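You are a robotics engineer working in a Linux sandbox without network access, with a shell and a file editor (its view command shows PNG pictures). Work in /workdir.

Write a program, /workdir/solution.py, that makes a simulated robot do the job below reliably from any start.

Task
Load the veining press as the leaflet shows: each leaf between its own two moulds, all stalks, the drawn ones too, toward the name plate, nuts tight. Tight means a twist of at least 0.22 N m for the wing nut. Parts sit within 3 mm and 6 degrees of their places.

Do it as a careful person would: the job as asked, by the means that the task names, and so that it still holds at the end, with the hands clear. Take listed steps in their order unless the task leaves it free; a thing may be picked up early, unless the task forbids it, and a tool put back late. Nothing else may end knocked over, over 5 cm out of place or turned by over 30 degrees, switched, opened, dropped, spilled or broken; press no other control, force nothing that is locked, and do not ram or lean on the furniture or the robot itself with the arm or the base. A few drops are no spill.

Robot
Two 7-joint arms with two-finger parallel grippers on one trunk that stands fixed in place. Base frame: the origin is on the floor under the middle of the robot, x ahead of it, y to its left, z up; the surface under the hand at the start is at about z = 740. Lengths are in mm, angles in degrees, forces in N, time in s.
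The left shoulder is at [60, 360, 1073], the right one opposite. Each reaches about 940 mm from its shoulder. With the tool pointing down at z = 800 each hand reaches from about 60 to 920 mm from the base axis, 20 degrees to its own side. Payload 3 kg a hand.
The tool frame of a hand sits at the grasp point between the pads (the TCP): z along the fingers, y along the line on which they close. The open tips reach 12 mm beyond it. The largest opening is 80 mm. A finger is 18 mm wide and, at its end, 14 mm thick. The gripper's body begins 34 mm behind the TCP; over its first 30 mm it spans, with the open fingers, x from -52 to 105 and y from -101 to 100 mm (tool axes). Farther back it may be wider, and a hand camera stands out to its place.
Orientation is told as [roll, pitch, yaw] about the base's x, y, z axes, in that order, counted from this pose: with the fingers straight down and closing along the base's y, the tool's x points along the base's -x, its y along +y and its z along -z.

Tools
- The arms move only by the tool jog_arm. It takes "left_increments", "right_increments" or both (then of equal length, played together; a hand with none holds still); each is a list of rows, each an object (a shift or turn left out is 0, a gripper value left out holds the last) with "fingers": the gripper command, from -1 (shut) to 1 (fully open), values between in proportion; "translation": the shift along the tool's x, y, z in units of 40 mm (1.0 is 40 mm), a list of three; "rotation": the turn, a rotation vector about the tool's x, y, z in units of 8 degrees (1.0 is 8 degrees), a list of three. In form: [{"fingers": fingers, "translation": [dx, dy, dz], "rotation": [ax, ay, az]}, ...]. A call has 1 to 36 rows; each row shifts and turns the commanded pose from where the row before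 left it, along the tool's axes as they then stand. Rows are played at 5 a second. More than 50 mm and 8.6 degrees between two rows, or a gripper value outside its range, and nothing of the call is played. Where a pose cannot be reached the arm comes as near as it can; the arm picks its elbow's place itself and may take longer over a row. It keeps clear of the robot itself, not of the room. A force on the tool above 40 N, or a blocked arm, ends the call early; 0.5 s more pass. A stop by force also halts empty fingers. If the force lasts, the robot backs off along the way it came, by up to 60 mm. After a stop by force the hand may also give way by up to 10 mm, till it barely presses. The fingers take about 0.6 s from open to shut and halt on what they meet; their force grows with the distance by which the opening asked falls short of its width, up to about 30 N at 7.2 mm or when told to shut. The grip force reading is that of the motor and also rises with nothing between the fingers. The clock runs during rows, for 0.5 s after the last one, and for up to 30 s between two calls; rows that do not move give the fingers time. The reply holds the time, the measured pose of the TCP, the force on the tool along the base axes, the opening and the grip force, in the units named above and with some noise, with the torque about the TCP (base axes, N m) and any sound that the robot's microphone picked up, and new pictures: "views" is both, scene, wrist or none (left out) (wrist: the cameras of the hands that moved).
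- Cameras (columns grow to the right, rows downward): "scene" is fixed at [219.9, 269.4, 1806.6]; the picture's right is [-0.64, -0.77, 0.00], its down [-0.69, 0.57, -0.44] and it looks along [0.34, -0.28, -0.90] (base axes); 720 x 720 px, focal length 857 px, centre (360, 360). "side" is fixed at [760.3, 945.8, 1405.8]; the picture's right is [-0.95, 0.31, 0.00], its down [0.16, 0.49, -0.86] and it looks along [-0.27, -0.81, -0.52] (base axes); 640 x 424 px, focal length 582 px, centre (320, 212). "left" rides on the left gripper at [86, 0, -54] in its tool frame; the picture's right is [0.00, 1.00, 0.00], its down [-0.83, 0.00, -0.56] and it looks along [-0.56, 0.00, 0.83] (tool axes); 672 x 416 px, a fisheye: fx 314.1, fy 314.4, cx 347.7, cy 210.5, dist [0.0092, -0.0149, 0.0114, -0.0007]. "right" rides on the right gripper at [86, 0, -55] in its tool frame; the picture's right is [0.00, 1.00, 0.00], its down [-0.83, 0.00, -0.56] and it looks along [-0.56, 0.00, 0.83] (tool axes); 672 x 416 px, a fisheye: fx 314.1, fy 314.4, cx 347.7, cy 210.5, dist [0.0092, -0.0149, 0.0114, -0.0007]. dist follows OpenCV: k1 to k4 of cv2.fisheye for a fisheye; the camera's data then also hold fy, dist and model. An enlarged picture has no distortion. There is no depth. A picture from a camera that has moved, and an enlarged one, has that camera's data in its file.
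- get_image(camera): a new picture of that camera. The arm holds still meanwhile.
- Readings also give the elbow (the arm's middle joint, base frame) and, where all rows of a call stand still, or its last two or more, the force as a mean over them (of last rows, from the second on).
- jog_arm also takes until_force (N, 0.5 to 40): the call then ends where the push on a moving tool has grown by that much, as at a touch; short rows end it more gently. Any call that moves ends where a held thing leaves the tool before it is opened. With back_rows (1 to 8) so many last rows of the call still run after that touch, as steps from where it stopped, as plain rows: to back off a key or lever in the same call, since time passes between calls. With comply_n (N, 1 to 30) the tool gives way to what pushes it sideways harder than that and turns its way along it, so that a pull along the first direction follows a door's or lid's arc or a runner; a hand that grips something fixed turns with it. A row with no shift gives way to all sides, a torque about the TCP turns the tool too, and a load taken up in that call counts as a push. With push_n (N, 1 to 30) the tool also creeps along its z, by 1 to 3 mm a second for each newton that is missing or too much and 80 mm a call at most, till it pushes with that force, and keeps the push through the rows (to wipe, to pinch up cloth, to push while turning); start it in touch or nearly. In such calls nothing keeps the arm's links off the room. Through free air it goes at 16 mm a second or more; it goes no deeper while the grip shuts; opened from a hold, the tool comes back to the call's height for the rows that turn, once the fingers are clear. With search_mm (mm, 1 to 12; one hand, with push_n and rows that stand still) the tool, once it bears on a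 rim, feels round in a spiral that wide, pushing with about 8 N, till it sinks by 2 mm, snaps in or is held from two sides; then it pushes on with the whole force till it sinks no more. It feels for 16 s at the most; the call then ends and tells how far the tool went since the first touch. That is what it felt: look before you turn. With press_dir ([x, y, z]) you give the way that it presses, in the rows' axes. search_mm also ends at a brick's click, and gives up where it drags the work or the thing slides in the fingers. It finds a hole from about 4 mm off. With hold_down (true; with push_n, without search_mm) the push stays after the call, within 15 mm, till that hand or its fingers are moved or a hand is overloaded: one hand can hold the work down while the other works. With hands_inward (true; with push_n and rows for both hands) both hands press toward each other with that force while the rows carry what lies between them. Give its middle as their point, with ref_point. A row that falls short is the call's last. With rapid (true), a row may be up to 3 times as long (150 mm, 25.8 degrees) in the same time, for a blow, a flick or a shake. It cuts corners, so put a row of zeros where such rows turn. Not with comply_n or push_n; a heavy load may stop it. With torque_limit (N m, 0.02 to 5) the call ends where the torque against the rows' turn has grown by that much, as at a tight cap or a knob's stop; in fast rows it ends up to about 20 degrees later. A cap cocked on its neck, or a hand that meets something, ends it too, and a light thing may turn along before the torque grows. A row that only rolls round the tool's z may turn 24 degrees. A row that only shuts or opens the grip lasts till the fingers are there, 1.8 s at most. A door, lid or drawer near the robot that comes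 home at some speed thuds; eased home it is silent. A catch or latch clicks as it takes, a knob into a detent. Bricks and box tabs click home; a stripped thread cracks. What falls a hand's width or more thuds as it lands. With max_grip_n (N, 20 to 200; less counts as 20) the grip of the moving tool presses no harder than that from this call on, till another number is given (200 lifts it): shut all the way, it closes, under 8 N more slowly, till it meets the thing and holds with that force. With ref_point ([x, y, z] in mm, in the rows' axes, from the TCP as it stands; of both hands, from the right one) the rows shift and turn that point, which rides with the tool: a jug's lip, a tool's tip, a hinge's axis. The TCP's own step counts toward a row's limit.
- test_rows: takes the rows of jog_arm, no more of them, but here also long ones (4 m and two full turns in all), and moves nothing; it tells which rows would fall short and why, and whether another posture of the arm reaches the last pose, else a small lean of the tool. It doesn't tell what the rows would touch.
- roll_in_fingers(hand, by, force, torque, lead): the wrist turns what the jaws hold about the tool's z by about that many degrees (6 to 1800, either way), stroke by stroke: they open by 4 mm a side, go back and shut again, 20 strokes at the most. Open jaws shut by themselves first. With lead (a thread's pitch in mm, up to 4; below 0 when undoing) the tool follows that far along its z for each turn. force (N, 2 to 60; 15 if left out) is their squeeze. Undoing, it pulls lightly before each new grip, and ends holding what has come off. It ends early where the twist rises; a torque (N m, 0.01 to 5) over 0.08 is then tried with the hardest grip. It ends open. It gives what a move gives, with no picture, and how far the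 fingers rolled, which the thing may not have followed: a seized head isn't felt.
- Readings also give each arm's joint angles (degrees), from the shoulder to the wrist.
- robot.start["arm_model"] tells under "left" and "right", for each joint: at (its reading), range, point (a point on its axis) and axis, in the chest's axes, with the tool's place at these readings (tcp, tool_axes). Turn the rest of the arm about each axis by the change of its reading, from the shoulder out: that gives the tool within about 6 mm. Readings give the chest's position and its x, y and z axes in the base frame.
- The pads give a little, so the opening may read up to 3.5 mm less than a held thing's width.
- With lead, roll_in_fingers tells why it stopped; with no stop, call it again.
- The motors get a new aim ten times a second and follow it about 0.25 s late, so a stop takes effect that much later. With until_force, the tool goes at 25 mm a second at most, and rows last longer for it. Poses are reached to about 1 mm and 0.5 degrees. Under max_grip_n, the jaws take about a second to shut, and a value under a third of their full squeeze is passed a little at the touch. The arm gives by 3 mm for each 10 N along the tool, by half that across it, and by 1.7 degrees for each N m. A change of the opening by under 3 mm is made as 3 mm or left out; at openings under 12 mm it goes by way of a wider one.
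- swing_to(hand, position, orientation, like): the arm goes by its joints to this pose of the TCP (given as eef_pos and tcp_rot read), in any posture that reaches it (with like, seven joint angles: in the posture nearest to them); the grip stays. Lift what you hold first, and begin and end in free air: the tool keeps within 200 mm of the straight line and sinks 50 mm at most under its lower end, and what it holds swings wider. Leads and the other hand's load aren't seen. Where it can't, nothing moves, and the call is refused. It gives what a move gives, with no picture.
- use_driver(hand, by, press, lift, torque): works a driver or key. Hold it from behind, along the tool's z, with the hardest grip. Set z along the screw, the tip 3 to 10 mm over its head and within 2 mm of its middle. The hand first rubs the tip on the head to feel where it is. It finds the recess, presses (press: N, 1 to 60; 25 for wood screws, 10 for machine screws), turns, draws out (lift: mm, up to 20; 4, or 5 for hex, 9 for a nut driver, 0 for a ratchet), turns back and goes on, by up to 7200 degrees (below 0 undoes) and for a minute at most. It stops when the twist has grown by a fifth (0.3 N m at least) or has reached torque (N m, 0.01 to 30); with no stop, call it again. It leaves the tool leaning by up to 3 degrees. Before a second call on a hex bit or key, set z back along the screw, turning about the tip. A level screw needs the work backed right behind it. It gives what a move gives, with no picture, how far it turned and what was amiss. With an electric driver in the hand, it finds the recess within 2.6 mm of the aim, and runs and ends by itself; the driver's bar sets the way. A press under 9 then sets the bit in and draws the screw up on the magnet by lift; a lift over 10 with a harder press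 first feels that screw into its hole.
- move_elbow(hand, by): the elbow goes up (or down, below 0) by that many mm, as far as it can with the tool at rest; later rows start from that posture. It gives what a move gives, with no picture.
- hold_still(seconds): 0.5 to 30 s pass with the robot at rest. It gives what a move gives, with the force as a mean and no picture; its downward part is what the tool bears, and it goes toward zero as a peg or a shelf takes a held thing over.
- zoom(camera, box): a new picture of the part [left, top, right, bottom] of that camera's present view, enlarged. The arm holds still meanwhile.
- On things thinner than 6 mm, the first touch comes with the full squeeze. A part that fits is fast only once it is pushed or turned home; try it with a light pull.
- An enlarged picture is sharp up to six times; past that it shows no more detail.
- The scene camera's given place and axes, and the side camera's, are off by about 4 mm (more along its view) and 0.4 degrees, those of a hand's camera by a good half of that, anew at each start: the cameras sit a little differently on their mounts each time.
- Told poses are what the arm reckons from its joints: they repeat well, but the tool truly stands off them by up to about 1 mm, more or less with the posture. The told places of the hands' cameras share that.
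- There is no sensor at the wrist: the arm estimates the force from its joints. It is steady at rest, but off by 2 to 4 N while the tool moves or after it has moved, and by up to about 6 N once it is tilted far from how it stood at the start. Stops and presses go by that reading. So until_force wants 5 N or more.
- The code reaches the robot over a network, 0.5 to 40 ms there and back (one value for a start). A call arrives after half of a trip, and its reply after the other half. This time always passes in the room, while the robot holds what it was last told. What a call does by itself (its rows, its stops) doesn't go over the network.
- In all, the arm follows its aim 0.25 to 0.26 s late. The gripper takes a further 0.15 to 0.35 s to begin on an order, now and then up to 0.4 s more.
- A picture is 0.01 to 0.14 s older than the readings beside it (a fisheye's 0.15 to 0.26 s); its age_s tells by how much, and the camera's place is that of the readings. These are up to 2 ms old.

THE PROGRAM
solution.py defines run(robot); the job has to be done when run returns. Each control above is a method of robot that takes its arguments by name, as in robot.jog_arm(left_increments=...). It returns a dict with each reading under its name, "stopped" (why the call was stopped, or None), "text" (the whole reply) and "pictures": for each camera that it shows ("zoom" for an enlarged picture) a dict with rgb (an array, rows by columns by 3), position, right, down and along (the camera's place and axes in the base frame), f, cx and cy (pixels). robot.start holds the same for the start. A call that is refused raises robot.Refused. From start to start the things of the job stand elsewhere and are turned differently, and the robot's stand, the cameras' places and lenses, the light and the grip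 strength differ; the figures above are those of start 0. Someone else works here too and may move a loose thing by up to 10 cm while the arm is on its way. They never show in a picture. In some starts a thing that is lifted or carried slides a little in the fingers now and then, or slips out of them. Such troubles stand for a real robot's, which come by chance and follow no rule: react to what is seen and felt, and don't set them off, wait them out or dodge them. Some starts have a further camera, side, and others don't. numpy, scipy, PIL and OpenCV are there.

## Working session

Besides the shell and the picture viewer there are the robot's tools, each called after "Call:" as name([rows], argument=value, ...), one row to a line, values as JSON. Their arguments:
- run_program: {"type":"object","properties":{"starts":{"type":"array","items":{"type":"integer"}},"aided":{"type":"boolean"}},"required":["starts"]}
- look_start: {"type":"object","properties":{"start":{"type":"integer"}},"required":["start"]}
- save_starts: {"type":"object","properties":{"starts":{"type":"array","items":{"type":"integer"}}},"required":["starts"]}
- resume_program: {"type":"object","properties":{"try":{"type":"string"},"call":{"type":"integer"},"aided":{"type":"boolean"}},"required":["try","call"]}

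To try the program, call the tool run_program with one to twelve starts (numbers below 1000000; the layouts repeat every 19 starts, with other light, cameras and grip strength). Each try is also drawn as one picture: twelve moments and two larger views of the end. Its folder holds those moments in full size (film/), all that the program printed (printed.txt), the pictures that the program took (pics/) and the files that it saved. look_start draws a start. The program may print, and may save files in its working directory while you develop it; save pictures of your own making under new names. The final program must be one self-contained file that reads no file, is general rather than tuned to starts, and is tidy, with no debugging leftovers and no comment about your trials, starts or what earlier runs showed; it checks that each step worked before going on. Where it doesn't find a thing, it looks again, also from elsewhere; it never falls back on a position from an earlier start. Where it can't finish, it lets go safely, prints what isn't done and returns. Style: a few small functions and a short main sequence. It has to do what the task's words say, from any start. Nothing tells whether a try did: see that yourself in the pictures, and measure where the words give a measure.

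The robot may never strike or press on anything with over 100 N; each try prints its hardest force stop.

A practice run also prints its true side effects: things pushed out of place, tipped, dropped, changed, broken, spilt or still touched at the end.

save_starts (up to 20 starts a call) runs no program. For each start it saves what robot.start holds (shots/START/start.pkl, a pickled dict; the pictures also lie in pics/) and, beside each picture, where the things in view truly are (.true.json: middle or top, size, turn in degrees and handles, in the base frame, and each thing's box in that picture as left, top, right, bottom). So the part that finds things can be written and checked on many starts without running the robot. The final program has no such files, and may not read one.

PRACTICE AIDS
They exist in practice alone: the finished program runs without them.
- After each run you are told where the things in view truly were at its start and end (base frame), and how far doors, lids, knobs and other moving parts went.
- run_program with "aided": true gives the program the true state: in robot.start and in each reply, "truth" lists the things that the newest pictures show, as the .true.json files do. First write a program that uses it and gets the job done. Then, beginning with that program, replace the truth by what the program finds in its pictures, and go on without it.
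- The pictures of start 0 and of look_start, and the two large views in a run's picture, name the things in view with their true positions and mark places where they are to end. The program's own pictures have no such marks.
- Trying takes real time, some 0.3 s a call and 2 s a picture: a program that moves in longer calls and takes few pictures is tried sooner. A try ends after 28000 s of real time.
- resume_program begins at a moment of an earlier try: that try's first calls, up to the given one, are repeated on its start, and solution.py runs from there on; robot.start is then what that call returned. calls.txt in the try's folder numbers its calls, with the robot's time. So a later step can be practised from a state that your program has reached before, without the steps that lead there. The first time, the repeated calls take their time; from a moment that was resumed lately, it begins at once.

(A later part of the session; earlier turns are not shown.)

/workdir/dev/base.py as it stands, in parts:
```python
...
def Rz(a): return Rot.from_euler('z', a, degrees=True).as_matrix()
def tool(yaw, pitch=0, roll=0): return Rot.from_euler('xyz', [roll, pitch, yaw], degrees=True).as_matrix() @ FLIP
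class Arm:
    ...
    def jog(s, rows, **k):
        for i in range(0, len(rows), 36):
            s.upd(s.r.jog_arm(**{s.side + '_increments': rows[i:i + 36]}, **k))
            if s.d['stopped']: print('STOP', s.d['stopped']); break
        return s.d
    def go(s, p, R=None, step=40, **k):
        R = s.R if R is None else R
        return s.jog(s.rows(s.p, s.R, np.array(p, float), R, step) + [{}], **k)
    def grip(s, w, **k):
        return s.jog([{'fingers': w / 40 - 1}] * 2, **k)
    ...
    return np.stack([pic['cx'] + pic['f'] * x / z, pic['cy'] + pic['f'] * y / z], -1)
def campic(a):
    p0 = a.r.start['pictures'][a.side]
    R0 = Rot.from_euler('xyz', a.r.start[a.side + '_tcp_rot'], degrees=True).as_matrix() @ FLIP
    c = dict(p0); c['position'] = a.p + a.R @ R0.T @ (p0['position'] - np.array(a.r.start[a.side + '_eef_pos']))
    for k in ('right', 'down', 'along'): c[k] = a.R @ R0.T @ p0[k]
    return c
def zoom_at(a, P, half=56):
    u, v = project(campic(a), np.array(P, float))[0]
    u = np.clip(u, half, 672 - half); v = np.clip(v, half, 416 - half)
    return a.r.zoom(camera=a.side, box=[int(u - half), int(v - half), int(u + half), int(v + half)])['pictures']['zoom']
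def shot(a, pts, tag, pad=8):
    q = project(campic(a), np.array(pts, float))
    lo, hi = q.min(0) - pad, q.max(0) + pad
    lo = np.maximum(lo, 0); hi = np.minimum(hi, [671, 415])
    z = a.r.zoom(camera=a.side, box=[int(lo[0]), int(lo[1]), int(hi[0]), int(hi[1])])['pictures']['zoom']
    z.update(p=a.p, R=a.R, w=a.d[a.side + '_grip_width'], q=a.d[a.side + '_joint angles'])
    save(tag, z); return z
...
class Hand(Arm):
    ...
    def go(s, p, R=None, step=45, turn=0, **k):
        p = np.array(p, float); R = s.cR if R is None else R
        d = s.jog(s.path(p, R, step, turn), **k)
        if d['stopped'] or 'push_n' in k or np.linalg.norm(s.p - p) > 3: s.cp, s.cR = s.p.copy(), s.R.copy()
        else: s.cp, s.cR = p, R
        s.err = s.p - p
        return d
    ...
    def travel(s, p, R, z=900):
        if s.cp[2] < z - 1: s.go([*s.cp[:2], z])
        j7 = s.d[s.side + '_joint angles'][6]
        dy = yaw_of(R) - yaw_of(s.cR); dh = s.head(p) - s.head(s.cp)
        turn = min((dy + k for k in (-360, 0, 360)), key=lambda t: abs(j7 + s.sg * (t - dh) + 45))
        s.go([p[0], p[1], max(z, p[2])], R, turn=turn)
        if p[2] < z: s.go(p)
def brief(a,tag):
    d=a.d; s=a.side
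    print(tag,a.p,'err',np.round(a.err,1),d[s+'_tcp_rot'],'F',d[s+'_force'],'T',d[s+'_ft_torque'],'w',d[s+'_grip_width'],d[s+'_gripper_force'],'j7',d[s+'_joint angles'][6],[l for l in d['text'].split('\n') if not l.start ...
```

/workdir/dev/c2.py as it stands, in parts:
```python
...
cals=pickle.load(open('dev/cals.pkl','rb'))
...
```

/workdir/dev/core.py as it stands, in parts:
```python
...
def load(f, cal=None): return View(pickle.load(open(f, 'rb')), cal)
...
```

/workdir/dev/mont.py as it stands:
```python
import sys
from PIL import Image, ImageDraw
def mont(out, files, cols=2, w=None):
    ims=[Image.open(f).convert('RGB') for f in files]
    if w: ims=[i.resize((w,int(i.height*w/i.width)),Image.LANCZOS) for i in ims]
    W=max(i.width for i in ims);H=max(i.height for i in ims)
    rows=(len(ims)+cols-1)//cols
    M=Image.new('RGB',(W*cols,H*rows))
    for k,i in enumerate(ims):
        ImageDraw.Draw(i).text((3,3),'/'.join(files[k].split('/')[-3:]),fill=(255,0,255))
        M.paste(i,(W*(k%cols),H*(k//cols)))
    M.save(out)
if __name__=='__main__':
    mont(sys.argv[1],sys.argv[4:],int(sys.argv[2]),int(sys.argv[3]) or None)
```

```bash
cd /workdir; cat dev/core.py; cat dev/c1.py; cat dev/pm.py
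```

```text
import numpy as np, cv2, pickle
from scipy.optimize import least_squares
from scipy.spatial.transform import Rotation as Rot
FLIP = np.diag([-1.0, 1.0, -1.0])
def Rz(a): return Rot.from_euler('z', a, degrees=True).as_matrix()
def RV(v): return Rot.from_rotvec(np.radians(v)).as_matrix()
class View:
    def __init__(s, pic, cal=None):
        s.pic=pic; s.rgb = pic['rgb'].astype(np.float32); s.f, s.c = pic['f'], np.array([pic['cx'], pic['cy']])
        s.p, s.R = pic.get('p'), pic.get('R')
        s.C0 = np.array(pic['position']); s.M0 = np.array([pic['right'], pic['down'], pic['along']]).T
        s.set(cal)
    def set(s, cal):
        s.C, s.M = s.C0, s.M0
        if cal is not None:
            s.C = s.C0 + s.R @ cal[:3]; s.M = s.R @ RV(cal[3:6]) @ s.R.T @ s.M0
        return s
    def project(s, P):
        v = (np.asarray(P) - s.C) @ s.M
        return s.c + s.f * v[..., :2] / v[..., 2:] - 0.5
    def sample(s, uv, img=None):
        return cv2.remap(s.rgb if img is None else img, uv[..., 0].astype(np.float32), uv[..., 1].astype(np.float32), cv2.INTER_LINEAR, borderMode=cv2.BORDER_REPLICATE)
    def top(s, c, yaw, half, res):
        gx, gy = np.meshgrid(np.arange(-half[0], half[0] + 1e-6, res), np.arange(half[1], -half[1] - 1e-6, -res))
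        return s.sample(s.project(np.stack([gx, gy, 0 * gx], -1) @ Rz(yaw).T + c))
def load(f, cal=None): return View(pickle.load(open(f, 'rb')), cal)
def circle(c, r, n=32):
    a = np.arange(n) * 2 * np.pi / n
    u = np.stack([np.cos(a), np.sin(a), 0 * a], -1)
    return c + r * u, np.stack([-u[:, 1], u[:, 0], 0 * a], -1)
def match(view, P, T, reach):
    uv = view.project(P); t = view.project(P + .1 * T) - uv
    n = t[:, ::-1] * [1, -1] / np.linalg.norm(t, axis=1)[:, None]
    scale = view.f / ((P - view.C) @ view.M[:, 2])
    o = np.linspace(-reach, reach, 41)
    prof = view.sample(uv[:, None] + n[:, None] * (o * scale[:, None])[..., None], cv2.GaussianBlur(view.rgb, (0, 0), 1.0))
    g = np.linalg.norm(np.gradient(np.log(prof + 15), axis=1), axis=2)
    k = np.argmax(g[:, 1:-1] * np.exp(-.5 * (o[1:-1] / reach) ** 2), 1) + 1
    i = np.arange(len(k)); a, b, c = g[i, k - 1], g[i, k], g[i, k + 1]
    d = o[k] + np.clip((a - c) / (2 * np.minimum(a - 2 * b + c, -1e-9)), -1, 1) * (o[1] - o[0])
    ok = (uv > 3).all(1) & (uv < np.array(view.rgb.shape[1::-1]) - 4).all(1)
    return uv + n * (d * scale)[:, None], n / scale[:, None], ok
def fit(views, outline, x, reaches, prior=None):
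    for reach in reaches:
        found = [match(v, *outline(x, v), reach) for v in views]
        def res(x):
            r = []
            for v, (uv, n, ok) in zip(views, found):
                P = outline(x, v)[0]
                r.append(((v.project(P) - uv) * n).sum(1)[ok])
            return np.concatenate(r + ([prior(x)] if prior else []))
        sol = least_squares(res, x, loss='soft_l1', f_scale=reach / 8); x = sol.x
    return x, sol.fun
import sys; sys.path.insert(0,'dev')
from core import *
np.set_printoptions(precision=2,suppress=True,linewidth=160)
cals={}
for st in (0,5,11):
    D=f'runs/005_start{st}/'
    T={t['name']:t for t in pickle.load(open(D+'truth.pkl','rb'))}
    for side,name in (('right','red upper mould'),('left','blue lower mould')):
        t=T[name]; vs=[load(D+f'cal_{side}_{k}.pkl') for k in range(13)]
        H=[]
        for v in vs:
            hs=[]
            for sg in (-1,1):
                c=np.array(t['centre'])+Rz(t['yaw'])@[50*sg,0,5]
                im=v.top(c,0,(12,12),.25).sum(2)
                k=np.zeros((37,37),np.float32); cv2.circle(k,(18,18),18,1,-1)
                r=cv2.filter2D(im,-1,k); j,i=np.unravel_index(r.argmin(),r.shape); c=c+[i*.25-12,12-j*.25,0]
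                x,r=fit([v],lambda x,v:circle(np.array([x[0],x[1],750]),x[2]),np.array([c[0],c[1],4.7]),(2,1,.6))
                hs.append((v.project(np.array([x[0],x[1],750])),x[2],np.median(abs(r))))
            H.append(hs)
        def res(x,idx):
            out=[]
            for k in idx:
                v=vs[k].set(x[:6])
                for j in (0,1):
                    P=np.array([x[6],x[7],x[8]])+Rz(x[9])@[x[10]*(2*j-1),0,0]
                    out.append((v.project(P)-H[k][j][0])*((P-v.C)@v.M[:,2])/v.f)
            return np.concatenate(out)
        x0=np.array([0]*6+[*t['centre'][:2],750,t['yaw'],50.])
        print(st,side,'truth',t['centre'],t['yaw'],'radius',np.median([[h[1] for h in hs] for hs in H]).round(2))
        for idx in (range(13),):
            s=least_squares(res,x0,args=(idx,)); print('  all',s.x,'rms',s.fun.std().round(3),abs(s.fun).max().round(2))
        cals[st,side]=s.x[:6]
        for idx in (range(9),[1,2,3,5,4],[0,3,5,6],[0,3,5]):
            s2=least_squares(lambda x:np.r_[res(x,idx),x[2]-s.x[2],x[10]-s.x[10]],x0); print('  sub',s2.x,'rms',s2.fun.std().round(3),abs(res(s2.x,range(9))).max().round(2))
pickle.dump(cals,open('dev/cals.pkl','wb'))
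import sys,pickle
from PIL import Image, ImageDraw
out,cols,w=sys.argv[1],int(sys.argv[2]),int(sys.argv[3]); files=sys.argv[4:]
rows=(len(files)+cols-1)//cols
M=Image.new('RGB',(w*cols,w*rows))
for k,f in enumerate(files):
    i=Image.fromarray(pickle.load(open(f,'rb'))['rgb']) if f.endswith('pkl') else Image.open(f).convert('RGB')
    i=i.resize((w,int(w*i.height/i.width)),Image.LANCZOS)
    ImageDraw.Draw(i).text((3,3),f.replace('runs/','').replace('/pics',''),fill=(255,0,255))
    M.paste(i,(w*(k%cols),w*(k//cols)))
M.save(out)
```

View /workdir/start0/pics/000_scene.png

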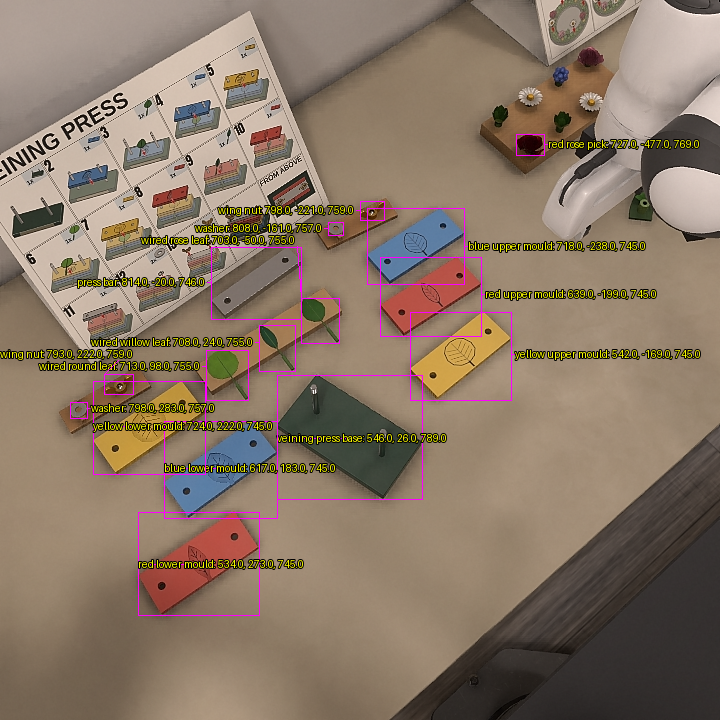

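```bash
cd /workdir; tail -n +82 solution.py; cat runs/008_start0/calls.txt | tail -40; cat dev/g1.py
```

```text
    def head(s, p): return np.degrees(np.arctan2(p[1] - 360 * s.sg, p[0] - 60))
    def travel(s, p, R, z=900):
        if s.cp[2] < z - 1: s.go([*s.cp[:2], z])
        j7 = s.d[s.side + '_joint angles'][6]
        dy = yaw_of(R) - yaw_of(s.cR); dh = s.head(p) - s.head(s.cp)
        turn = min((dy + k for k in (-360, 0, 360)), key=lambda t: abs(j7 + s.sg * (t - dh) + 45))
        s.go([p[0], p[1], max(z, p[2])], R, turn=turn)
        if p[2] < z: s.go(p)
def brief(a,tag):
    d=a.d; s=a.side
    print(tag,a.p,'err',np.round(a.err,1),d[s+'_tcp_rot'],'F',d[s+'_force'],'T',d[s+'_ft_torque'],'w',d[s+'_grip_width'],d[s+'_gripper_force'],'j7',d[s+'_joint angles'][6],[l for l in d['text'].split('\n') if not l.startswith(('left','right','chest','time'))])
def run(robot):
    L, R = Hand(robot,'left'), Hand(robot,'right')
    T={t['name']:t for t in robot.start['truth']}
    B=np.array([546.0,26.0,0]); by=16.07
    home={L:[430,450,1000],R:[430,-400,1000]}
    def now(a,name): return [t for t in robot.get_image(camera=a.side)['truth'] if name in t['name']]
    def insert(a,p,Rt,z):
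        a.travel([*p[:2],858],Rt); a.go([*p[:2],854],step=5); brief(a,' hover')
        d=a.go([*(p[:2]-a.err[:2]),z],step=5,until_force=8); brief(a,' down')
        if d['stopped'] and a.p[2]>z+3:
            t0=d['time']; a.jog([{}]*3,push_n=8,search_mm=2); a.cp,a.cR=a.p.copy(),a.R.copy(); brief(a,' search %.1f'%(a.d['time']-t0))
    def put(a,name,level,flip,off=14,h=10):
        t=T[name]
        for k in range(2):
            c=np.array(t['centre']); Rt=tool(t['yaw']+flip); p=c+Rt[:,0]*off
            a.travel([*p[:2],820],Rt)
            t2=now(a,name)[0]
            if t2==t: break
            print('moved',name); t=t2
        a.grip(72); a.go([*p[:2],754],step=15); a.grip(0)
        Rt=tool(by+flip); p=B+Rt[:,0]*off
        insert(a,p,Rt,level+14.5)
        a.grip(66); a.go([*p[:2],900])
    def leaf(a,name,level):
        t=T[name]; c=np.array(t['centre'])+Rz(t['yaw'])@[0,-30,0]
        Rt=tool(t['yaw']-90)
        a.travel([*c[:2],790],Rt); a.grip(25); a.go([*c[:2],754.7+8],step=15); a.grip(0)
        Rt=tool(by-90); p=B+Rz(by)@[0,-50,0]
        a.travel([*p[:2],level+8+15],Rt)
        a.go([*p[:2],level+8-1],step=5)
        a.grip(20); a.go([*p[:2],900]); 
    put(L,'blue lower mould',758,180); leaf(L,'wired rose leaf',768); L.travel(home[L],tool(0))
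    put(R,'blue upper mould',768,0); R.travel(home[R],tool(0))
    put(L,'yellow lower mould',778,0); leaf(L,'wired round leaf',788); L.travel(home[L],tool(0))
    put(R,'yellow upper mould',788,0); R.travel(home[R],tool(0))
    put(L,'red lower mould',798,0); leaf(L,'wired willow leaf',808); L.travel(home[L],tool(0))
    put(R,'red upper mould',808,0)
    a=R; c=np.array(T['press bar']['centre']); Rt=tool(1,-15)
    a.travel([c[0]-6,c[1],775],Rt); a.grip(50)
    a.go([c[0]-6,c[1],760],step=5,until_force=5); brief(a,'touch bar')
    a.jog([{}]*4,push_n=8,press_dir=list(a.R.T@[0,0,-1])); a.cp=a.p.copy(); brief(a,'press')
    a.go(a.cp+[-48,0,0],step=5,push_n=8,press_dir=list(a.R.T@[0,0,-1])); brief(a,'drag')
    print(now(a,'bar'),now(a,'cork'))
    a.go(a.cp+[15,0,0],step=5,push_n=8,press_dir=list(a.R.T@[0,0,-1])); brief(a,'back')
    a.go(a.cp+[-10,0,60])
    t=now(a,'bar')[0]; print(t)
    c=np.array(t['centre']); Rt=Rot.from_euler('y',-5,degrees=True).as_matrix()@tool(t['yaw']+180)
    p=np.array([c[0],c[1],744.5])-Rt[:,2]*12
    a.travel(p+[-20,0,60],Rt,z=880); a.grip(42); a.go(p+[0,0,10]); a.go(p,step=5,until_force=6); brief(a,'at bar')
    a.grip(0); brief(a,'grip'); a.go(p+[-10,0,40]); a.go(p+[-30,0,120]); a.jog([{}]*4); brief(a,'lift')
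    Rt=tool(by); a.travel([*B[:2],870],Rt)
    shot(a,[a.p+a.R@np.array(x) for x in ([72,-18,2],[72,18,2],[-72,-18,2],[-72,18,2])],'barheld')
    print(now(a,'bar'))
107 197.5 s jog_arm
108 200.7 s jog_arm
109 201.6 s jog_arm
110 201.6 s get_image
111 202.9 s jog_arm
112 204.4 s jog_arm
113 206.2 s jog_arm
114 207.5 s jog_arm
115 210.8 s jog_arm
116 211.6 s jog_arm
117 212.3 s jog_arm
118 214.2 s jog_arm
119 215.5 s jog_arm
120 216.4 s jog_arm
121 218.3 s jog_arm
122 219.6 s jog_arm
123 221.1 s jog_arm
124 222.3 s jog_arm
125 223.6 s jog_arm
126 226.1 s jog_arm
127 226.1 s get_image
128 226.1 s get_image
129 227.2 s jog_arm
130 228.3 s jog_arm
131 228.3 s get_image
132 229.2 s jog_arm
133 232.1 s jog_arm
134 233.0 s jog_arm
135 234.1 s jog_arm
136 235.0 s jog_arm
137 236.2 s jog_arm
138 238.1 s jog_arm
139 239.0 s jog_arm
140 240.1 s jog_arm
141 241.4 s jog_arm
142 242.1 s jog_arm
143 244.2 s jog_arm
144 244.9 s jog_arm
145 244.9 s zoom
146 244.9 s get_image
import sys; sys.path.insert(0,'dev')
from base import *
from mont import mont
import glob
def grid(f,ax,step,rng):
    z=pickle.load(open(glob.glob('runs/004_start0/**/'+f+'.pkl',recursive=True)[0],'rb'))
    im=z['rgb'].copy(); ov=im.copy()
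    for a in range(-rng,rng+1,step):
        for ends,lab in (([(a,-rng-40),(a,20)],1),([(-rng,a-40),(rng,a-40)],0)):
            P=[z['p']+z['R'][:,ax]*u+z['R'][:,2]*w for u,w in ends]
            q=project(z,np.array(P)).astype(int)
            cv2.line(ov,tuple(q[0]),tuple(q[1]),(255,0,0) if ends[0][1-lab]==0 else (0,255,255),1)
            if lab: cv2.putText(im,str(a),tuple(q[1]+[-8,12]),0,.4,(255,0,0));cv2.putText(ov,str(a),tuple(q[1]+[-8,12]),0,.4,(255,0,0))
            else:
                for i in (im,ov): cv2.putText(i,str(a-40),(2,int(q[:,1].mean())),0,.4,(255,0,0))
    im=cv2.addWeighted(im,.7,ov,.3,0)
    cv2.imwrite(f'/tmp/{f}.png',im[...,::-1]); return f'/tmp/{f}.png'
mont('/tmp/a.png',[grid('sy_150',0,20,140),grid('sy_53',0,10,60),grid('sx_150',1,20,140),grid('sx30_53',1,10,60),grid('sx0_53',1,10,60),grid('sd_53',1,60,60)],3)
```

```bash
cd /workdir; ls shots/1/pics; python3 - <<'E'
import json,glob
for s in range(19):
    T={}
    for f in sorted(glob.glob(f'shots/{s}/pics/*.true.json')):
        d=json.load(open(f))
        d=d if isinstance(d,list) else d.get('things',d)
        for t in d:
            key=t['name']+str(round(t['centre'][1]/20)) if 'centre' in t else t['name']
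            T[key]=t
    if s==1: print(json.dumps(list(T.values()))[:2500])
    print(s,' | '.join(f"{t['name'].replace(' mould','').replace('wired ','').replace('veining press ','')} {t['centre'][0]:.0f},{t['centre'][1]:.0f},{t.get('yaw',0):.0f}"+(f" z{t['centre'][2]:.0f} t{t.get('tilt',0):.0f}" if 'nut' in t['name'] else '') for t in T.values() if any(k in t['name'] for k in ('nut','washer','bar','base','rose leaf','willow'))))
E
```

```text
000_left.json
000_left.png
000_left.true.json
000_right.json
000_right.png
000_right.true.json
000_scene.json
000_scene.png
000_scene.true.json
000_side.json
000_side.png
000_side.true.json
0 base 546,26,16 | rose leaf 703,-50,-94 | willow leaf 708,24,-94 | press bar 814,-20,-89 | washer 798,283,-95 | washer 808,-161,-100 | wing nut 793,222,-95 z759 t0 | wing nut 798,-221,-100 z759 t0
[{"name": "veining press base", "centre": [530.0, 234.0, 789.0], "size": [170.0, 90.0, 98.0], "yaw": 125.0, "tilt": 0, "foot_top_z": [740.0, 838.0], "box": [278, 174, 350, 263]}, {"name": "blue lower mould", "centre": [590.0, 466.0, 745.0], "size": [138.0, 56.0, 10.0], "yaw": -89.0, "tilt": 0, "foot_top_z": [740.0, 750.0], "box": [204, 277, 268, 351]}, {"name": "wired rose leaf", "centre": [680.0, 156.0, 755.0], "size": [33.0, 84.0, 5.0], "yaw": -90.0, "tilt": 0, "foot_top_z": [752.0, 757.0], "box": [236, 184, 273, 195]}, {"name": "blue upper mould", "centre": [678.0, -39.0, 745.0], "size": [138.0, 56.0, 10.0], "yaw": -82.0, "tilt": 0, "foot_top_z": [740.0, 750.0], "box": [267, 132, 301, 166]}, {"name": "yellow lower mould", "centre": [666.0, 432.0, 745.0], "size": [138.0, 56.0, 10.0], "yaw": -88.0, "tilt": 0, "foot_top_z": [740.0, 750.0], "box": [170, 256, 234, 323]}, {"name": "wired round leaf", "centre": [680.0, 304.0, 755.0], "size": [44.0, 84.0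, 5.0], "yaw": -90.0, "tilt": 0, "foot_top_z": [752.0, 757.0], "box": [205, 225, 247, 241]}, {"name": "yellow upper mould", "centre": [445.0, 9.0, 745.0], "size": [138.0, 56.0, 10.0], "yaw": -57.0, "tilt": 0, "foot_top_z": [740.0, 750.0], "box": [354, 154, 400, 194]}, {"name": "red lower mould", "centre": [488.0, 487.0, 745.0], "size": [138.0, 56.0, 10.0], "yaw": -73.0, "tilt": 0, "foot_top_z": [740.0, 750.0], "box": [274, 299, 313, 375]}, {"name": "wired willow leaf", "centre": [680.0, 230.0, 755.0], "size": [17.0, 84.0, 5.0], "yaw": -90.0, "tilt": 0, "foot_top_z": [752.0, 757.0], "box": [222, 207, 261, 216]}, {"name": "red upper mould", "centre": [572.0, 49.0, 745.0], "size": [138.0, 56.0, 10.0], "yaw": -92.0, "tilt": 0, "foot_top_z": [740.0, 750.0], "box": [295, 155, 337, 196]}, {"name": "press bar", "centre": [757.0, 250.0, 746.0], "size": [138.0, 32.0, 12.0], "yaw": -90.0, "tilt": 0, "foot_top_z": [740.0, 752.0], "box": [179, 192, 224, 240]}, {"name": "washer", "centre": [747.0, 462.0, 757.0], "size": [22.0, 22.0, 2.0], "yaw": -82.0, "tilt": 0, "foot_top_z": [756.0, 758.0], "box": [144, 281, 158, 291]}, {"name": "washer", "centre": [761.0, 47.0, 757.0], "size": [22.0, 22.0, 2.0], "yaw": -88.0, "tilt": 0, "foot_top_z": [756.0, 758.0], "box": [233, 155, 243, 161]}, {"name": "wing nut", "centre": [756.0, 402.0, 759.0], "size": [40.0, 16.0, 22.0], "yaw": -82.0, "tilt": 0, "foot_top_z": [748.0, 770.0], "box": [158, 249, 170, 268]}, {"name": "wing nut", "centre": [741.0, -6.0, 750.0], "size": [40.0, 16.0, 22.0], 
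1 base 530,234,125 | rose leaf 680,156,-90 | willow leaf 680,230,-90 | press bar 757,250,-90 | washer 747,462,-82 | washer 761,47,-88 | wing nut 756,402,-82 z759 t0 | wing nut 741,-6,-93 z750 t151
2 base 500,162,-6 | rose leaf 773,54,-86 | willow leaf 768,128,-86 | press bar 684,129,-90 | washer 867,343,-91 | washer 856,-46,-86 | wing nut 842,282,-96 z750 t151 | wing nut 861,-107,-86 z759 t0
3 base 511,146,117 | rose leaf 675,42,-81 | willow leaf 664,115,-81 | press bar 811,174,-93 | washer 816,366,-90 | washer 816,-34,-90 | wing nut 816,305,-90 z759 t0 | wing nut 803,-93,44 z754 t116
4 base 481,254,-15 | rose leaf 634,129,-102 | willow leaf 650,202,-102 | press bar 760,246,-92 | washer 766,466,-90 | washer 766,66,-90 | wing nut 766,405,-90 z759 t0 | wing nut 766,5,-90 z759 t0
5 base 406,161,65 | rose leaf 562,90,-99 | willow leaf 573,163,-99 | press bar 759,157,-89 | washer 755,394,-86 | washer 765,-6,-93 | wing nut 760,333,-86 z759 t0 | wing nut 762,-67,-93 z759 t0
6 base 545,110,109 | rose leaf 708,13,-85 | willow leaf 702,86,-85 | press bar 509,-24,175 | washer 760,355,-88 | washer 766,-84,-90 | wing nut 761,294,-88 z759 t0 | wing nut 766,-145,-90 z759 t0
7 base 508,131,-108 | rose leaf 659,77,-92 | willow leaf 661,151,-92 | press bar 768,130,-90 | washer 766,366,-90 | washer 766,-34,-90 | wing nut 766,305,-90 z759 t0 | wing nut 764,-81,-103 z756 t90
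8 base 510,120,-7 | rose leaf 663,58,-99 | willow leaf 674,131,-99 | press bar 765,160,-90 | washer 766,366,-90 | washer 766,-34,-90 | wing nut 761,285,138 z754 t116 | wing nut 766,-95,-90 z759 t0
9 base 533,173,-137 | rose leaf 697,73,-93 | willow leaf 700,147,-93 | press bar 812,115,-93 | washer 814,306,-89 | washer 816,-34,-90 | wing nut 815,245,-89 z759 t0 | wing nut 799,-115,-42 z753 t130
10 base 518,235,-29 | rose leaf 702,157,-100 | willow leaf 715,230,-100 | press bar 815,196,-90 | washer 816,416,-90 | washer 816,16,-90 | wing nut 816,355,-90 z759 t0 | wing nut 816,-45,-90 z759 t0
11 base 382,96,-168 | rose leaf 681,11,-89 | willow leaf 679,85,-89 | press bar 760,53,-86 | washer 746,394,-91 | washer 766,-84,-90 | wing nut 745,333,-91 z759 t0 | wing nut 766,-145,-90 z759 t0
12 base 521,222,156 | rose leaf 681,163,-104 | willow leaf 699,235,-104 | press bar 810,232,-93 | washer 816,466,-90 | washer 816,66,-90 | wing nut 816,405,-90 z759 t0 | wing nut 816,5,-90 z759 t0
13 base 575,67,67 | rose leaf 716,-19,-105 | willow leaf 735,52,-105 | press bar 857,79,-87 | washer 857,372,-84 | washer 860,-153,-98 | wing nut 863,312,-84 z759 t0 | wing nut 852,-213,-98 z759 t0
14 base 540,-7,71 | rose leaf 680,-44,-90 | willow leaf 680,30,-90 | press bar 762,37,-92 | washer 760,285,-87 | washer 757,-150,-91 | wing nut 762,224,-87 z759 t0 | wing nut 744,-214,83 z754 t116
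15 base 393,114,-169 | rose leaf 675,17,-91 | willow leaf 676,91,-91 | press bar 760,86,-96 | washer 765,301,-91 | washer 754,-96,-93 | wing nut 752,264,161 z753 t130 | wing nut 752,-157,-93 z759 t0
16 base 461,181,179 | rose leaf 680,106,-90 | willow leaf 680,180,-90 | press bar 757,135,-88 | washer 763,450,-89 | washer 751,21,-89 | wing nut 763,389,-89 z759 t0 | wing nut 752,-40,-89 z759 t0
17 base 508,44,-143 | rose leaf 695,24,-80 | willow leaf 683,97,-80 | press bar 813,113,-86 | washer 804,309,-88 | washer 816,-84,-90 | wing nut 808,264,83 z755 t101 | wing nut 816,-145,-90 z759 t0
18 base 386,148,-13 | rose leaf 626,10,-103 | willow leaf 642,82,-103 | press bar 759,92,-87 | washer 766,316,-90 | washer 766,-84,-90 | wing nut 766,255,-90 z759 t0 | wing nut 766,-145,-90 z759 t0
```

```bash
cd /workdir; cut -c1-260 runs/008_start0/printed.txt | tail -16; ls runs/008_start0 runs/008_start0/film; head -3 runs/008_start0/calls.txt; python3 - <<'E'
import pickle
d=pickle.load(open('shots/0/start.pkl','rb'))
print(d.keys()); print(d['text'][:200]); print({k:(v if k!='rgb' else v.shape) for k,v in d['pictures']['left'].items()})
import json
print(json.dumps(d['arm_model']['left']))
E
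```

```text
STOP stopped in row 3 (left hand): it sank and bears again, or is held from two sides; the commanded pose is now the measured one
 search 5.2 [534.3  22.6 811.3] err [ 0.4 -0.9 26.6] [0.4, 0.1, 15.9] F [0.3, 0.8, 1.8] T [0.03, -0.01, 0.03] w 55.8 29.5 j7 65.4 ['the left tool went since the first touch: [1.5, 1.1, -27.9]', 'stopped in row 3 (left hand): it sank and bears again, or is held
 hover [530.7  22.3 853.9] err [-1.8  0.2 -0.1] [0.2, -0.2, 15.8] F [-0.8, -0.2, -1.0] T [0.16, -0.33, 0.14] w 55.5 29.7 j7 29.5 []
 down [532.1  21.9 821.9] err [-2.3 -0.  -0.6] [0.2, -0.1, 16.2] F [-1.2, 1.6, -1.1] T [0.14, -0.13, -0.13] w 55.5 30.4 j7 29.7 []
STOP stopped in row 3 (right hand): the force on the tool changed by as much as was asked; the commanded pose now lies on the row's line, as far along as the tool got
touch bar [805.5 -19.7 766.3] err [-2.5  0.3  6.3] [0.2, -15.0, 0.9] F [-0.1, -0.2, 0.6] T [0.36, -0.2, -0.09] w 49.5 0.2 j7 31.5 ["stopped in row 3 (right hand): the force on the tool changed by as much as was asked; the commanded pose now lies on the row's l
press [806.4 -20.1 765.9] err [-2.5  0.3  6.3] [0.0, -15.1, 0.9] F [-4.0, -2.2, 9.2] T [0.22, -0.11, -0.18] w 49.8 0.3 j7 31.6 []
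drag [760.7 -20.1 763.7] err [ 2.3  0.  -2.2] [-0.1, -15.5, 1.2] F [3.7, -0.2, 6.5] T [-0.06, -0.17, 0.08] w 49.5 0.0 j7 35.6 []
[{'name': 'press bar', 'centre': [791.0, -24.0, 746.0], 'size': [138.0, 32.0, 12.0], 'yaw': -106.0, 'tilt': 0, 'foot_top_z': [740.0, 752.0]}] [{'name': 'cork block', 'centre': [726.0, 23.0, 747.0], 'size': [215.0, 46.0, 14.0], 'yaw': -94.0, 'tilt': 0, 'foot_to
back [772.9 -19.4 763.3] err [-2.8  0.7 -0.4] [-0.6, -15.1, 1.0] F [-6.5, -1.8, 9.2] T [-0.3, -0.32, -0.22] w 49.8 0.3 j7 34.8 []
{'name': 'press bar', 'centre': [802.0, -23.0, 746.0], 'size': [138.0, 32.0, 12.0], 'yaw': -104.0, 'tilt': 0, 'foot_top_z': [740.0, 752.0]}
STOP stopped in row 2 (right hand): the force on the tool changed by as much as was asked; the commanded pose now lies on the row's line, as far along as the tool got
at bar [802.5 -22.4 765.3] err [1.5 0.6 8.8] [-5.1, -1.2, 76.2] F [1.3, 0.6, -0.8] T [-0.01, -0.03, -0.15] w 41.7 0.0 j7 -47.2 ["stopped in row 2 (right hand): the force on the tool changed by as much as was asked; the commanded pose now lies on the row's line
grip [802.  -23.  766.4] err [1.5 0.6 8.8] [-4.8, -1.4, 76.1] F [-0.3, -0.3, -1.0] T [0.02, -0.14, -0.2] w 0.0 23.3 j7 -46.9 []
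lift [770.3 -23.6 877.6] err [-0.7 -0.6  1.6] [-4.8, -1.0, 76.1] F [0.5, 0.2, -0.1] T [0.04, 0.0, -0.13] w 0.0 23.3 j7 -42.3 []
[{'name': 'press bar', 'centre': [802.0, -23.0, 746.0], 'size': [138.0, 32.0, 12.0], 'yaw': -104.0, 'tilt': 0, 'foot_top_z': [740.0, 752.0]}]
runs/008_start0:
barheld.pkl
calls.txt
film
film.png
pics
printed.txt
solution.py

runs/008_start0/film:
00_0s.png
01_18s.png
02_39s.png
03_59s.png
04_83s.png
05_93s.png
06_115s.png
07_130s.png
08_158s.png
09_193s.png
10_214s.png
11_245s.png
1 3.7 s jog_arm
2 5.3 s jog_arm
3 5.3 s get_image
dict_keys(['stopped', 'text', 'time', 'left_eef_pos', 'left_tcp_rot', 'left_force', 'left_ft_torque', 'left_grip_width', 'left_gripper_force', 'left_joint angles', 'left_elbow', 'right_eef_pos', 'right_tcp_rot', 'right_force', 'right_ft_torque', 'right_grip_width', 'right_gripper_force', 'right_joint angles', 'right_elbow', 'chest position', 'chest axes', 'pictures', 'arm_model'])
time: 0.0
left_eef_pos: [414.8, 584.5, 1084.6]
left_tcp_rot: [0.0, 0.0, 0.0]
left_force: [0.0, 0.0, 0.0]
left_ft_torque: [0.0, 0.0, 0.0]
left_grip_width: 80.1
left_gripper_force: 0.1
left_joint angles
{'position': array([ 329.8,  584.2, 1139.4]), 'right': array([-1.1e-03,  1.0e+00, -4.0e-04]), 'down': array([0.8268, 0.0011, 0.5625]), 'along': array([ 5.625e-01,  2.000e-04, -8.268e-01]), 'f': 314.1, 'cx': 347.7, 'cy': 210.5, 'fy': 314.4, 'dist': array([ 0.0092, -0.0149,  0.0114, -0.0007]), 'model': 'fisheye', 'age_s': 0.23, 'rgb': (416, 672, 3)}
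{"at": [-32.18, -22.85, -0.15, 140.44, -0.03, 62.39, -32.27], "range": [[-164.0, 164.0], [-99.0, 99.0], [-164.0, 164.0], [6.0, 174.0], [-164.0, 164.0], [-33.0, 179.0], [-209.0, 119.0]], "point": [[60.0, 360.0, 0.0], [60.0, 360.0, 0.0], [-43.9, 294.6, 291.2], [20.4, 335.3, 323.2], [340.3, 537.6, 218.5], [340.3, 537.6, 218.5], [414.8, 584.6, 111.6]], "axis": [[0.0, 0.0, -1.0], [-0.5326, 0.8464, 0.0], [0.3287, 0.2068, -0.9215], [-0.5346, 0.8451, -0.001], [-0.7493, -0.4734, 0.463], [-0.5343, 0.8453, -0.0005], [-0.0007, 0.0001, 1.0]], "slides": [false, false, false, false, false, false, false], "tcp": [414.9, 584.6, 11.6], "tool_axes": [[-1.0, -0.0006, -0.0007], [-0.0006, 1.0, -0.0001], [0.0007, -0.0001, -1.0]]}
```

```bash
cd /workdir; cat dev/base.py > solution.py; cat >> solution.py <<'E'
def run(robot):
    L, R = Hand(robot,'left'), Hand(robot,'right')
    def now(name,cam='scene'): return [t for t in robot.get_image(camera=cam)['truth'] if name in t['name']]
    def pr(*names):
        T=robot.get_image(camera='scene')['truth']
        print([(t['name'],t['centre'],t['yaw'],t['tilt']) for t in T if any(n in t['name'] for n in names)])
    B=np.array([546.0,26.0,0]); by=16.07
    a=R
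    def hook(edge,Rt,dist,sx):
        p=np.array(edge)-Rt@[9*sx,0,12]
        a.travel(p+[-15,0,45],Rt); a.grip(60); a.go(p+[0,0,15]); a.go(p,step=5,until_force=6); brief(a,'hook')
        a.go(p+[-dist,0,0],step=10); brief(a,'pulled'); a.go(p+[-dist+3,0,0]); a.go(p+[-dist+3,0,30])
    hook([749+4,23,747],tool(180-4,10),29,-1); pr('cork','bar')
    hook([833,-20,744],tool(180,25),42,-1); pr('cork','bar')
    t=now('bar','right')[0]; c=np.array(t['centre']); Rt=tool(t['yaw']+180)
    p=np.array([c[0],c[1],754.5])
    a.travel(p+[-20,0,60],Rt,z=880); a.grip(42); a.go(p+[0,0,15]); a.go(p,step=5,until_force=6); brief(a,'at bar')
    a.grip(0); brief(a,'grip'); a.go(p+[-10,0,40]); a.go(p+[-30,0,140]); a.jog([{}]*4); brief(a,'lift')
    Rt=tool(by); a.travel([*B[:2],870],Rt)
    shot(a,[a.p+a.R@np.array(x) for x in ([72,-18,2],[72,18,2],[-72,-18,2],[-72,18,2])],'barheld')
    print(now('bar','right'))
    def lower(xy,zs,**k):
        for z in zs:
            e=a.p[:2]-xy
            d=a.go([*(a.cp[:2]-.8*e),z],step=5,until_force=8); print('  z',z,a.p,np.round(a.p[:2]-xy,1),d['right_force'],d['stopped'])
            if d['stopped']: break
    lower(B[:2],[862,856,850,843,836,831.5])
    pr('bar')
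E
```

```text
(no output)
```

Call:
resume_program(try="runs/008_start0", call=120, aided=true)

```text
start 0: the program crashed; ended at 255 s after 33 calls; force stops 0; side effects: press bar is still touched; picture: runs/009_start0/film.png
truly, at the start (base frame, mm): veining press base middle [546.0, 26.0, 789.0], turned 16.0 degrees; blue lower mould middle [617.0, 183.0, 745.0], turned -91.0 degrees; wired rose leaf middle [703.0, -50.0, 755.0], turned -94.0 degrees; blue upper mould middle [718.0, -238.0, 745.0], turned -92.0 degrees; yellow lower mould middle [724.0, 222.0, 745.0], turned 89.0 degrees; wired round leaf middle [713.0, 98.0, 755.0], turned -94.0 degrees; yellow upper mould middle [542.0, -169.0, 745.0], turned -89.0 degrees; red lower mould middle [534.0, 273.0, 745.0], turned -94.0 degrees; wired willow leaf middle [708.0, 24.0, 755.0], turned -94.0 degrees; red upper mould middle [639.0, -199.0, 745.0], turned -94.0 degrees; press bar middle [814.0, -20.0, 746.0], turned -89.0 degrees; washer middle [798.0, 283.0, 757.0], turned -95.0 degrees; washer middle [808.0, -161.0, 757.0], turned -100.0 degrees; wing nut middle [793.0, 222.0, 759.0], turned -95.0 degrees; wing nut middle [798.0, -221.0, 759.0], turned -100.0 degrees; red rose pick middle [727.0, -477.0, 769.0], turned -90.0 degrees
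truly, at the end (base frame, mm): veining press base middle [546.0, 26.0, 789.0], turned 16.0 degrees; blue lower mould middle [546.0, 26.0, 763.0], turned 16.0 degrees; wired rose leaf middle [552.0, 7.0, 766.0], turned 16.0 degrees; blue upper mould middle [546.0, 26.0, 773.0], turned 15.0 degrees; yellow lower mould middle [547.0, 26.0, 783.0], turned 16.0 degrees; wired round leaf middle [552.0, 8.0, 786.0], turned 16.0 degrees; yellow upper mould middle [546.0, 26.0, 793.0], turned 16.0 degrees; red lower mould middle [547.0, 26.0, 803.0], turned 16.0 degrees; wired willow leaf middle [551.0, 7.0, 806.0], turned 16.0 degrees; red upper mould middle [546.0, 26.0, 813.0], turned 17.0 degrees; press bar middle [547.0, 27.0, 862.0], turned -164.0 degrees; washer middle [792.0, 283.0, 757.0], turned -95.0 degrees; washer middle [808.0, -161.0, 757.0], turned -100.0 degrees; wing nut middle [785.0, 222.0, 759.0], turned -95.0 degrees; wing nut middle [798.0, -221.0, 759.0], turned -100.0 degrees; cork block middle [699.0, 24.0, 747.0], turned -94.0 degrees
hook [759.6  21.9 760.8] err [-0.2 -0.6  0.4] [0.4, 10.2, 176.2] F [0.9, 0.5, 1.3] T [0.06, -0.05, 0.05] w 59.7 0.0 j7 -129.7 []
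pulled [729.5  21.4 760.7] err [-1.3 -1.1  0.3] [0.4, 10.2, 176.2] F [0.4, 0.0, -0.4] T [0.14, -0.24, -0.07] w 59.7 0.1 j7 -124.9 []
[('press bar', [814.0, -20.0, 746.0], -89.0, 0), ('cork block', [699.0, 24.0, 747.0], -94.0, 0)]
hook [835.9 -21.5 761. ] err [-0.2 -1.5  2.3] [0.4, 25.2, -179.7] F [1.2, -0.8, 3.2] T [0.06, -0.12, 0.04] w 59.7 0.1 j7 -132.4 []
pulled [794.8 -21.1 764.4] err [ 0.7 -1.1  5.7] [0.0, 25.7, -179.9] F [4.2, -2.6, 10.1] T [0.42, -0.2, -0.22] w 59.7 0.1 j7 -121.8 []
[('press bar', [771.0, -19.0, 746.0], -90.0, 0), ('cork block', [699.0, 24.0, 747.0], -94.0, 0)]
at bar [771.5 -18.7 756.5] err [0.5 0.3 2. ] [0.1, 0.2, 89.8] F [0.3, -0.4, 0.2] T [0.19, -0.12, 0.03] w 41.7 0.2 j7 -57.8 []
grip [771.4 -18.6 756.3] err [0.5 0.3 2. ] [0.1, 0.2, 89.9] F [-1.1, -0.3, 0.9] T [0.2, -0.13, 0.03] w 31.8 29.7 j7 -57.8 []
lift [741.3 -18.8 895.9] err [0.3 0.3 1.1] [0.1, 0.2, 89.9] F [0.4, -0.9, -4.5] T [0.21, -0.09, -0.1] w 31.8 29.8 j7 -54.8 []
Traceback (most recent call last):
  File "solution.py", line 112, in run
    shot(a,[a.p+a.R@np.array(x) for x in ([72,-18,2],[72,18,2],[-72,-18,2],[-72,18,2])],'barheld')
    ~~~~^^^^^^^^^^^^^^^^^^^^^^^^^^^^^^^^^^^^^^^^^^^^^^^^^^^^^^^^^^^^^^^^^^^^^^^^^^^^^^^^^^^^^^^^^^
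  File "solution.py", line 56, in shot
    q = project(campic(a), np.array(pts, float))
                ~~~~~~^^^
  File "solution.py", line 46, in campic
    p0 = a.r.start['pictures'][a.side]
         ~~~~~~~~~~~~~~~~~~~~~^^^^^^^^
KeyError: 'right'
```

```bash
cd /workdir; tail -4 runs/009_start0/calls.txt; python3 - <<'E'
s=open('dev/base.py').read()
old=s[s.index("def campic(a):"):s.index("def zoom_at")]
new='''def campic(a):
    if not hasattr(a,'p0'):
        a.p0 = a.r.get_image(camera=a.side)['pictures'][a.side]; a.pp0,a.R0=a.p.copy(),a.R.copy()
    p0,R0=a.p0,a.R0
    c = dict(p0); c['position'] = a.p + a.R @ R0.T @ (p0['position'] - a.pp0)
    for k in ('right', 'down', 'along'): c[k] = a.R @ R0.T @ p0[k]
    return c
'''
open('dev/base.py','w').write(s.replace(old,new))
import pickle
print(pickle.load(open('dev/cals.pkl','rb')))
E
cat dev/c2.py
```

```text
150 250.9 s jog_arm
151 251.6 s jog_arm
152 253.9 s jog_arm
153 254.8 s jog_arm
{(0, 'right'): array([ 4.17110579, -0.18578966, -1.86253281,  0.14658947, -0.2510563 ,
       -0.00694434]), (0, 'left'): array([-2.87219293e+00, -4.29931926e-01,  6.03101600e+00, -9.01118267e-02,
       -4.31906678e-01,  4.63670892e-03]), (5, 'right'): array([-1.44255368, -0.40738714,  0.90442415,  0.1473214 , -0.18952182,
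        0.01087241]), (5, 'left'): array([ 2.78376168,  2.05336079, -4.50936129,  0.11188119, -0.01048824,
        0.03044954]), (11, 'right'): array([-1.47184407,  1.10111971, -0.01767088,  0.02022863, -0.00674513,
        0.02370816]), (11, 'left'): array([-1.00315991, -0.64913711, -1.1228496 , -0.12314308, -0.00824341,
       -0.15207168])}
import sys; sys.path.insert(0,'dev')
from core import *
np.set_printoptions(precision=2,suppress=True,linewidth=160)
cals=pickle.load(open('dev/cals.pkl','rb'))
def gridim(im,half,res,step):
    im=im.astype(np.uint8).copy(); ov=im.copy()
    for x in np.arange(-(half[0]//step)*step,half[0]+.1,step):
        u=int(round((x+half[0])/res)); cv2.line(ov,(u,0),(u,9999),(0,255,255)); 
        for i in (im,ov): cv2.putText(i,f'{x:.0f}',(u+1,10),0,.35,(255,0,0))
    for y in np.arange(-(half[1]//step)*step,half[1]+.1,step):
        u=int(round((half[1]-y)/res)); cv2.line(ov,(0,u),(9999,u),(0,255,255))
        for i in (im,ov): cv2.putText(i,f'{y:.0f}',(0,u-1),0,.35,(255,0,0))
    return cv2.addWeighted(im,.75,ov,.25,0)
if __name__=='__main__':
  for st in (0,5,11):
    D=f'runs/005_start{st}/'; cal=cals[st,'left']
    T={t['name']:t for t in pickle.load(open(D+'truth.pkl','rb'))}
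    b=T['veining press base']
    tips=[]
    for sg in (-1,1):
        vs=[load(D+f'stud{sg}_{k}.pkl',cal) for k in range(3)]
        c=np.array(b['centre'])+Rz(b['yaw'])@[52*sg,0,49]
        x,r=fit(vs,lambda x,v:circle(x[:3],x[3]),np.r_[c,3.],(1.2,.8,.5,.3)); tips.append(x); print(st,x,np.median(abs(r)).round(3))
    d=tips[1]-tips[0]; print('  mid',(tips[0]+tips[1])/2,'dist',np.linalg.norm(d[:2]).round(2),np.degrees(np.arctan2(d[1],d[0])).round(2),b['centre'],b['yaw'])
    if st==0:
        v=load(D+'stud1_4.pkl',cal); c=tips[1][:3]; u=np.cross(c-v.C,[0,0,1]); u/=np.linalg.norm(u)
        gx,gy=np.meshgrid(np.arange(-10,10.01,.05),np.arange(15,-15.01,-.05))
        A=gridim(v.sample(v.project(np.array([c[0],c[1],828])+gx[...,None]*u+gy[...,None]*[0,0,1])),(10,15),.05,2)
        v=load(D+'base_3.pkl',cal); m=(tips[0]+tips[1])[:3]/2; Rb=Rz(np.degrees(np.arctan2(d[1],d[0])))
        gx,gy=np.meshgrid(np.arange(-100,100.01,.2),np.arange(20,-20.01,-.2))
        B=gridim(v.sample(v.project(np.array([m[0],m[1],750])+Rb[:,1]*45+gx[...,None]*Rb[:,0]+gy[...,None]*[0,0,1])),(100,20),.2,5)
        Ls=[]
        for n in ('rose','round','willow'):
            t=T[f'wired {n} leaf']; v=load(D+f'{n}_1.pkl',cal)
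            Ls.append(gridim(v.top(np.array([*t['centre'][:2],755]),t['yaw']+90,(48,26),.1),(48,26),.1,4))
        t=T['blue lower mould']; v=load(D+'cal_left_3.pkl',cal)
        Ls.append(gridim(v.top(np.array([616.83,182.53,750]),-90.87+90,(48,26),.1),(48,26),.1,4))
        W=np.zeros((1660,1930,3),np.uint8)
        def put(i,x,y): W[y:y+i.shape[0],x:x+i.shape[1]]=i
        put(Ls[0],0,0);put(Ls[1],965,0);put(Ls[2],0,525);put(Ls[3],965,525);put(A,0,1050);put(B,450,1050)
        cv2.imwrite('/tmp/a.png',W[...,::-1])
```

```bash
cd /workdir; cat dev/base.py > solution.py; cat >> solution.py <<'E'
def run(robot):
    L, R = Hand(robot,'left'), Hand(robot,'right')
    def now(name,cam='scene'): return [t for t in robot.get_image(camera=cam)['truth'] if name in t['name']]
    def pr(*names):
        T=robot.get_image(camera='right')['truth']
        print([(t['name'],t['centre'],t['yaw'],t['tilt']) for t in T if any(n in t['name'] for n in names)])
    B=np.array([546.0,26.0,0]); by=16.07
    a=R
    def lower(xy,zs,**k):
        for z in zs:
            e=a.p[:2]-xy
            d=a.go([*(a.cp[:2]-.8*e),z],step=5,until_force=8); print('  z',z,a.p,np.round(a.p[:2]-xy,1),d['right_force'],(d['stopped'] or '')[:30])
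            if d['stopped']: break
    def sync(): a.cp,a.cR=a.p.copy(),a.R.copy()
    shot(a,[a.p+a.R@np.array(x) for x in ([72,-18,2],[72,18,2],[-72,-18,2],[-72,18,2])],'barheld')
    lower(B[:2],[862,856,850,843,836,833.5]); pr('bar')
    if a.p[2]>836: a.jog([{}]*3,push_n=8,search_mm=2); sync(); brief(a,'search')
    a.grip(44); a.go([*a.cp[:2],900]); pr('bar')
    S=B+Rz(by)@[52,0,0]
    w=np.array([808,-161,757.]); Rt=tool(-10)
    a.travel([*w[:2],800],Rt); sync(); a.grip(32); a.go([*w[:2],780],Rt); lower(w[:2],[772,766]); a.grip(0); brief(a,'washer'); a.go(a.cp+[0,0,30]); pr('washer')
    a.travel([*S[:2],870],tool(0)); sync()
    shot(a,[a.p+a.R@np.array(x) for x in ([15,-18,10],[15,18,10],[-25,-18,10],[-25,18,40])],'washerheld')
    lower(S[:2],[860,853,850,846,843.5]); a.grip(32); a.go([*a.cp[:2],900]); pr('washer')
    n=np.array([798,-221,759.]); Rt=tool(-10)
    a.travel([*n[:2],810],Rt); sync(); a.grip(52); a.go([*n[:2],790],Rt); lower(n[:2],[778,768]); a.grip(0); brief(a,'nut'); a.go(a.cp+[0,0,30]); pr('nut')
    a.travel([*S[:2],880],tool(100)); sync()
    shot(a,[a.p+a.R@np.array(x) for x in ([15,-25,0],[15,25,0],[-25,-25,10],[-25,25,50])],'nutheld')
    lower(S[:2],[870,863,860,857,853]); brief(a,'nut on'); pr('nut')
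    shot(a,[a.p+a.R@np.array(x) for x in ([15,-25,0],[15,25,0],[-25,-25,10],[-25,25,50])],'nuton')
E
```

```text
(no output)
```

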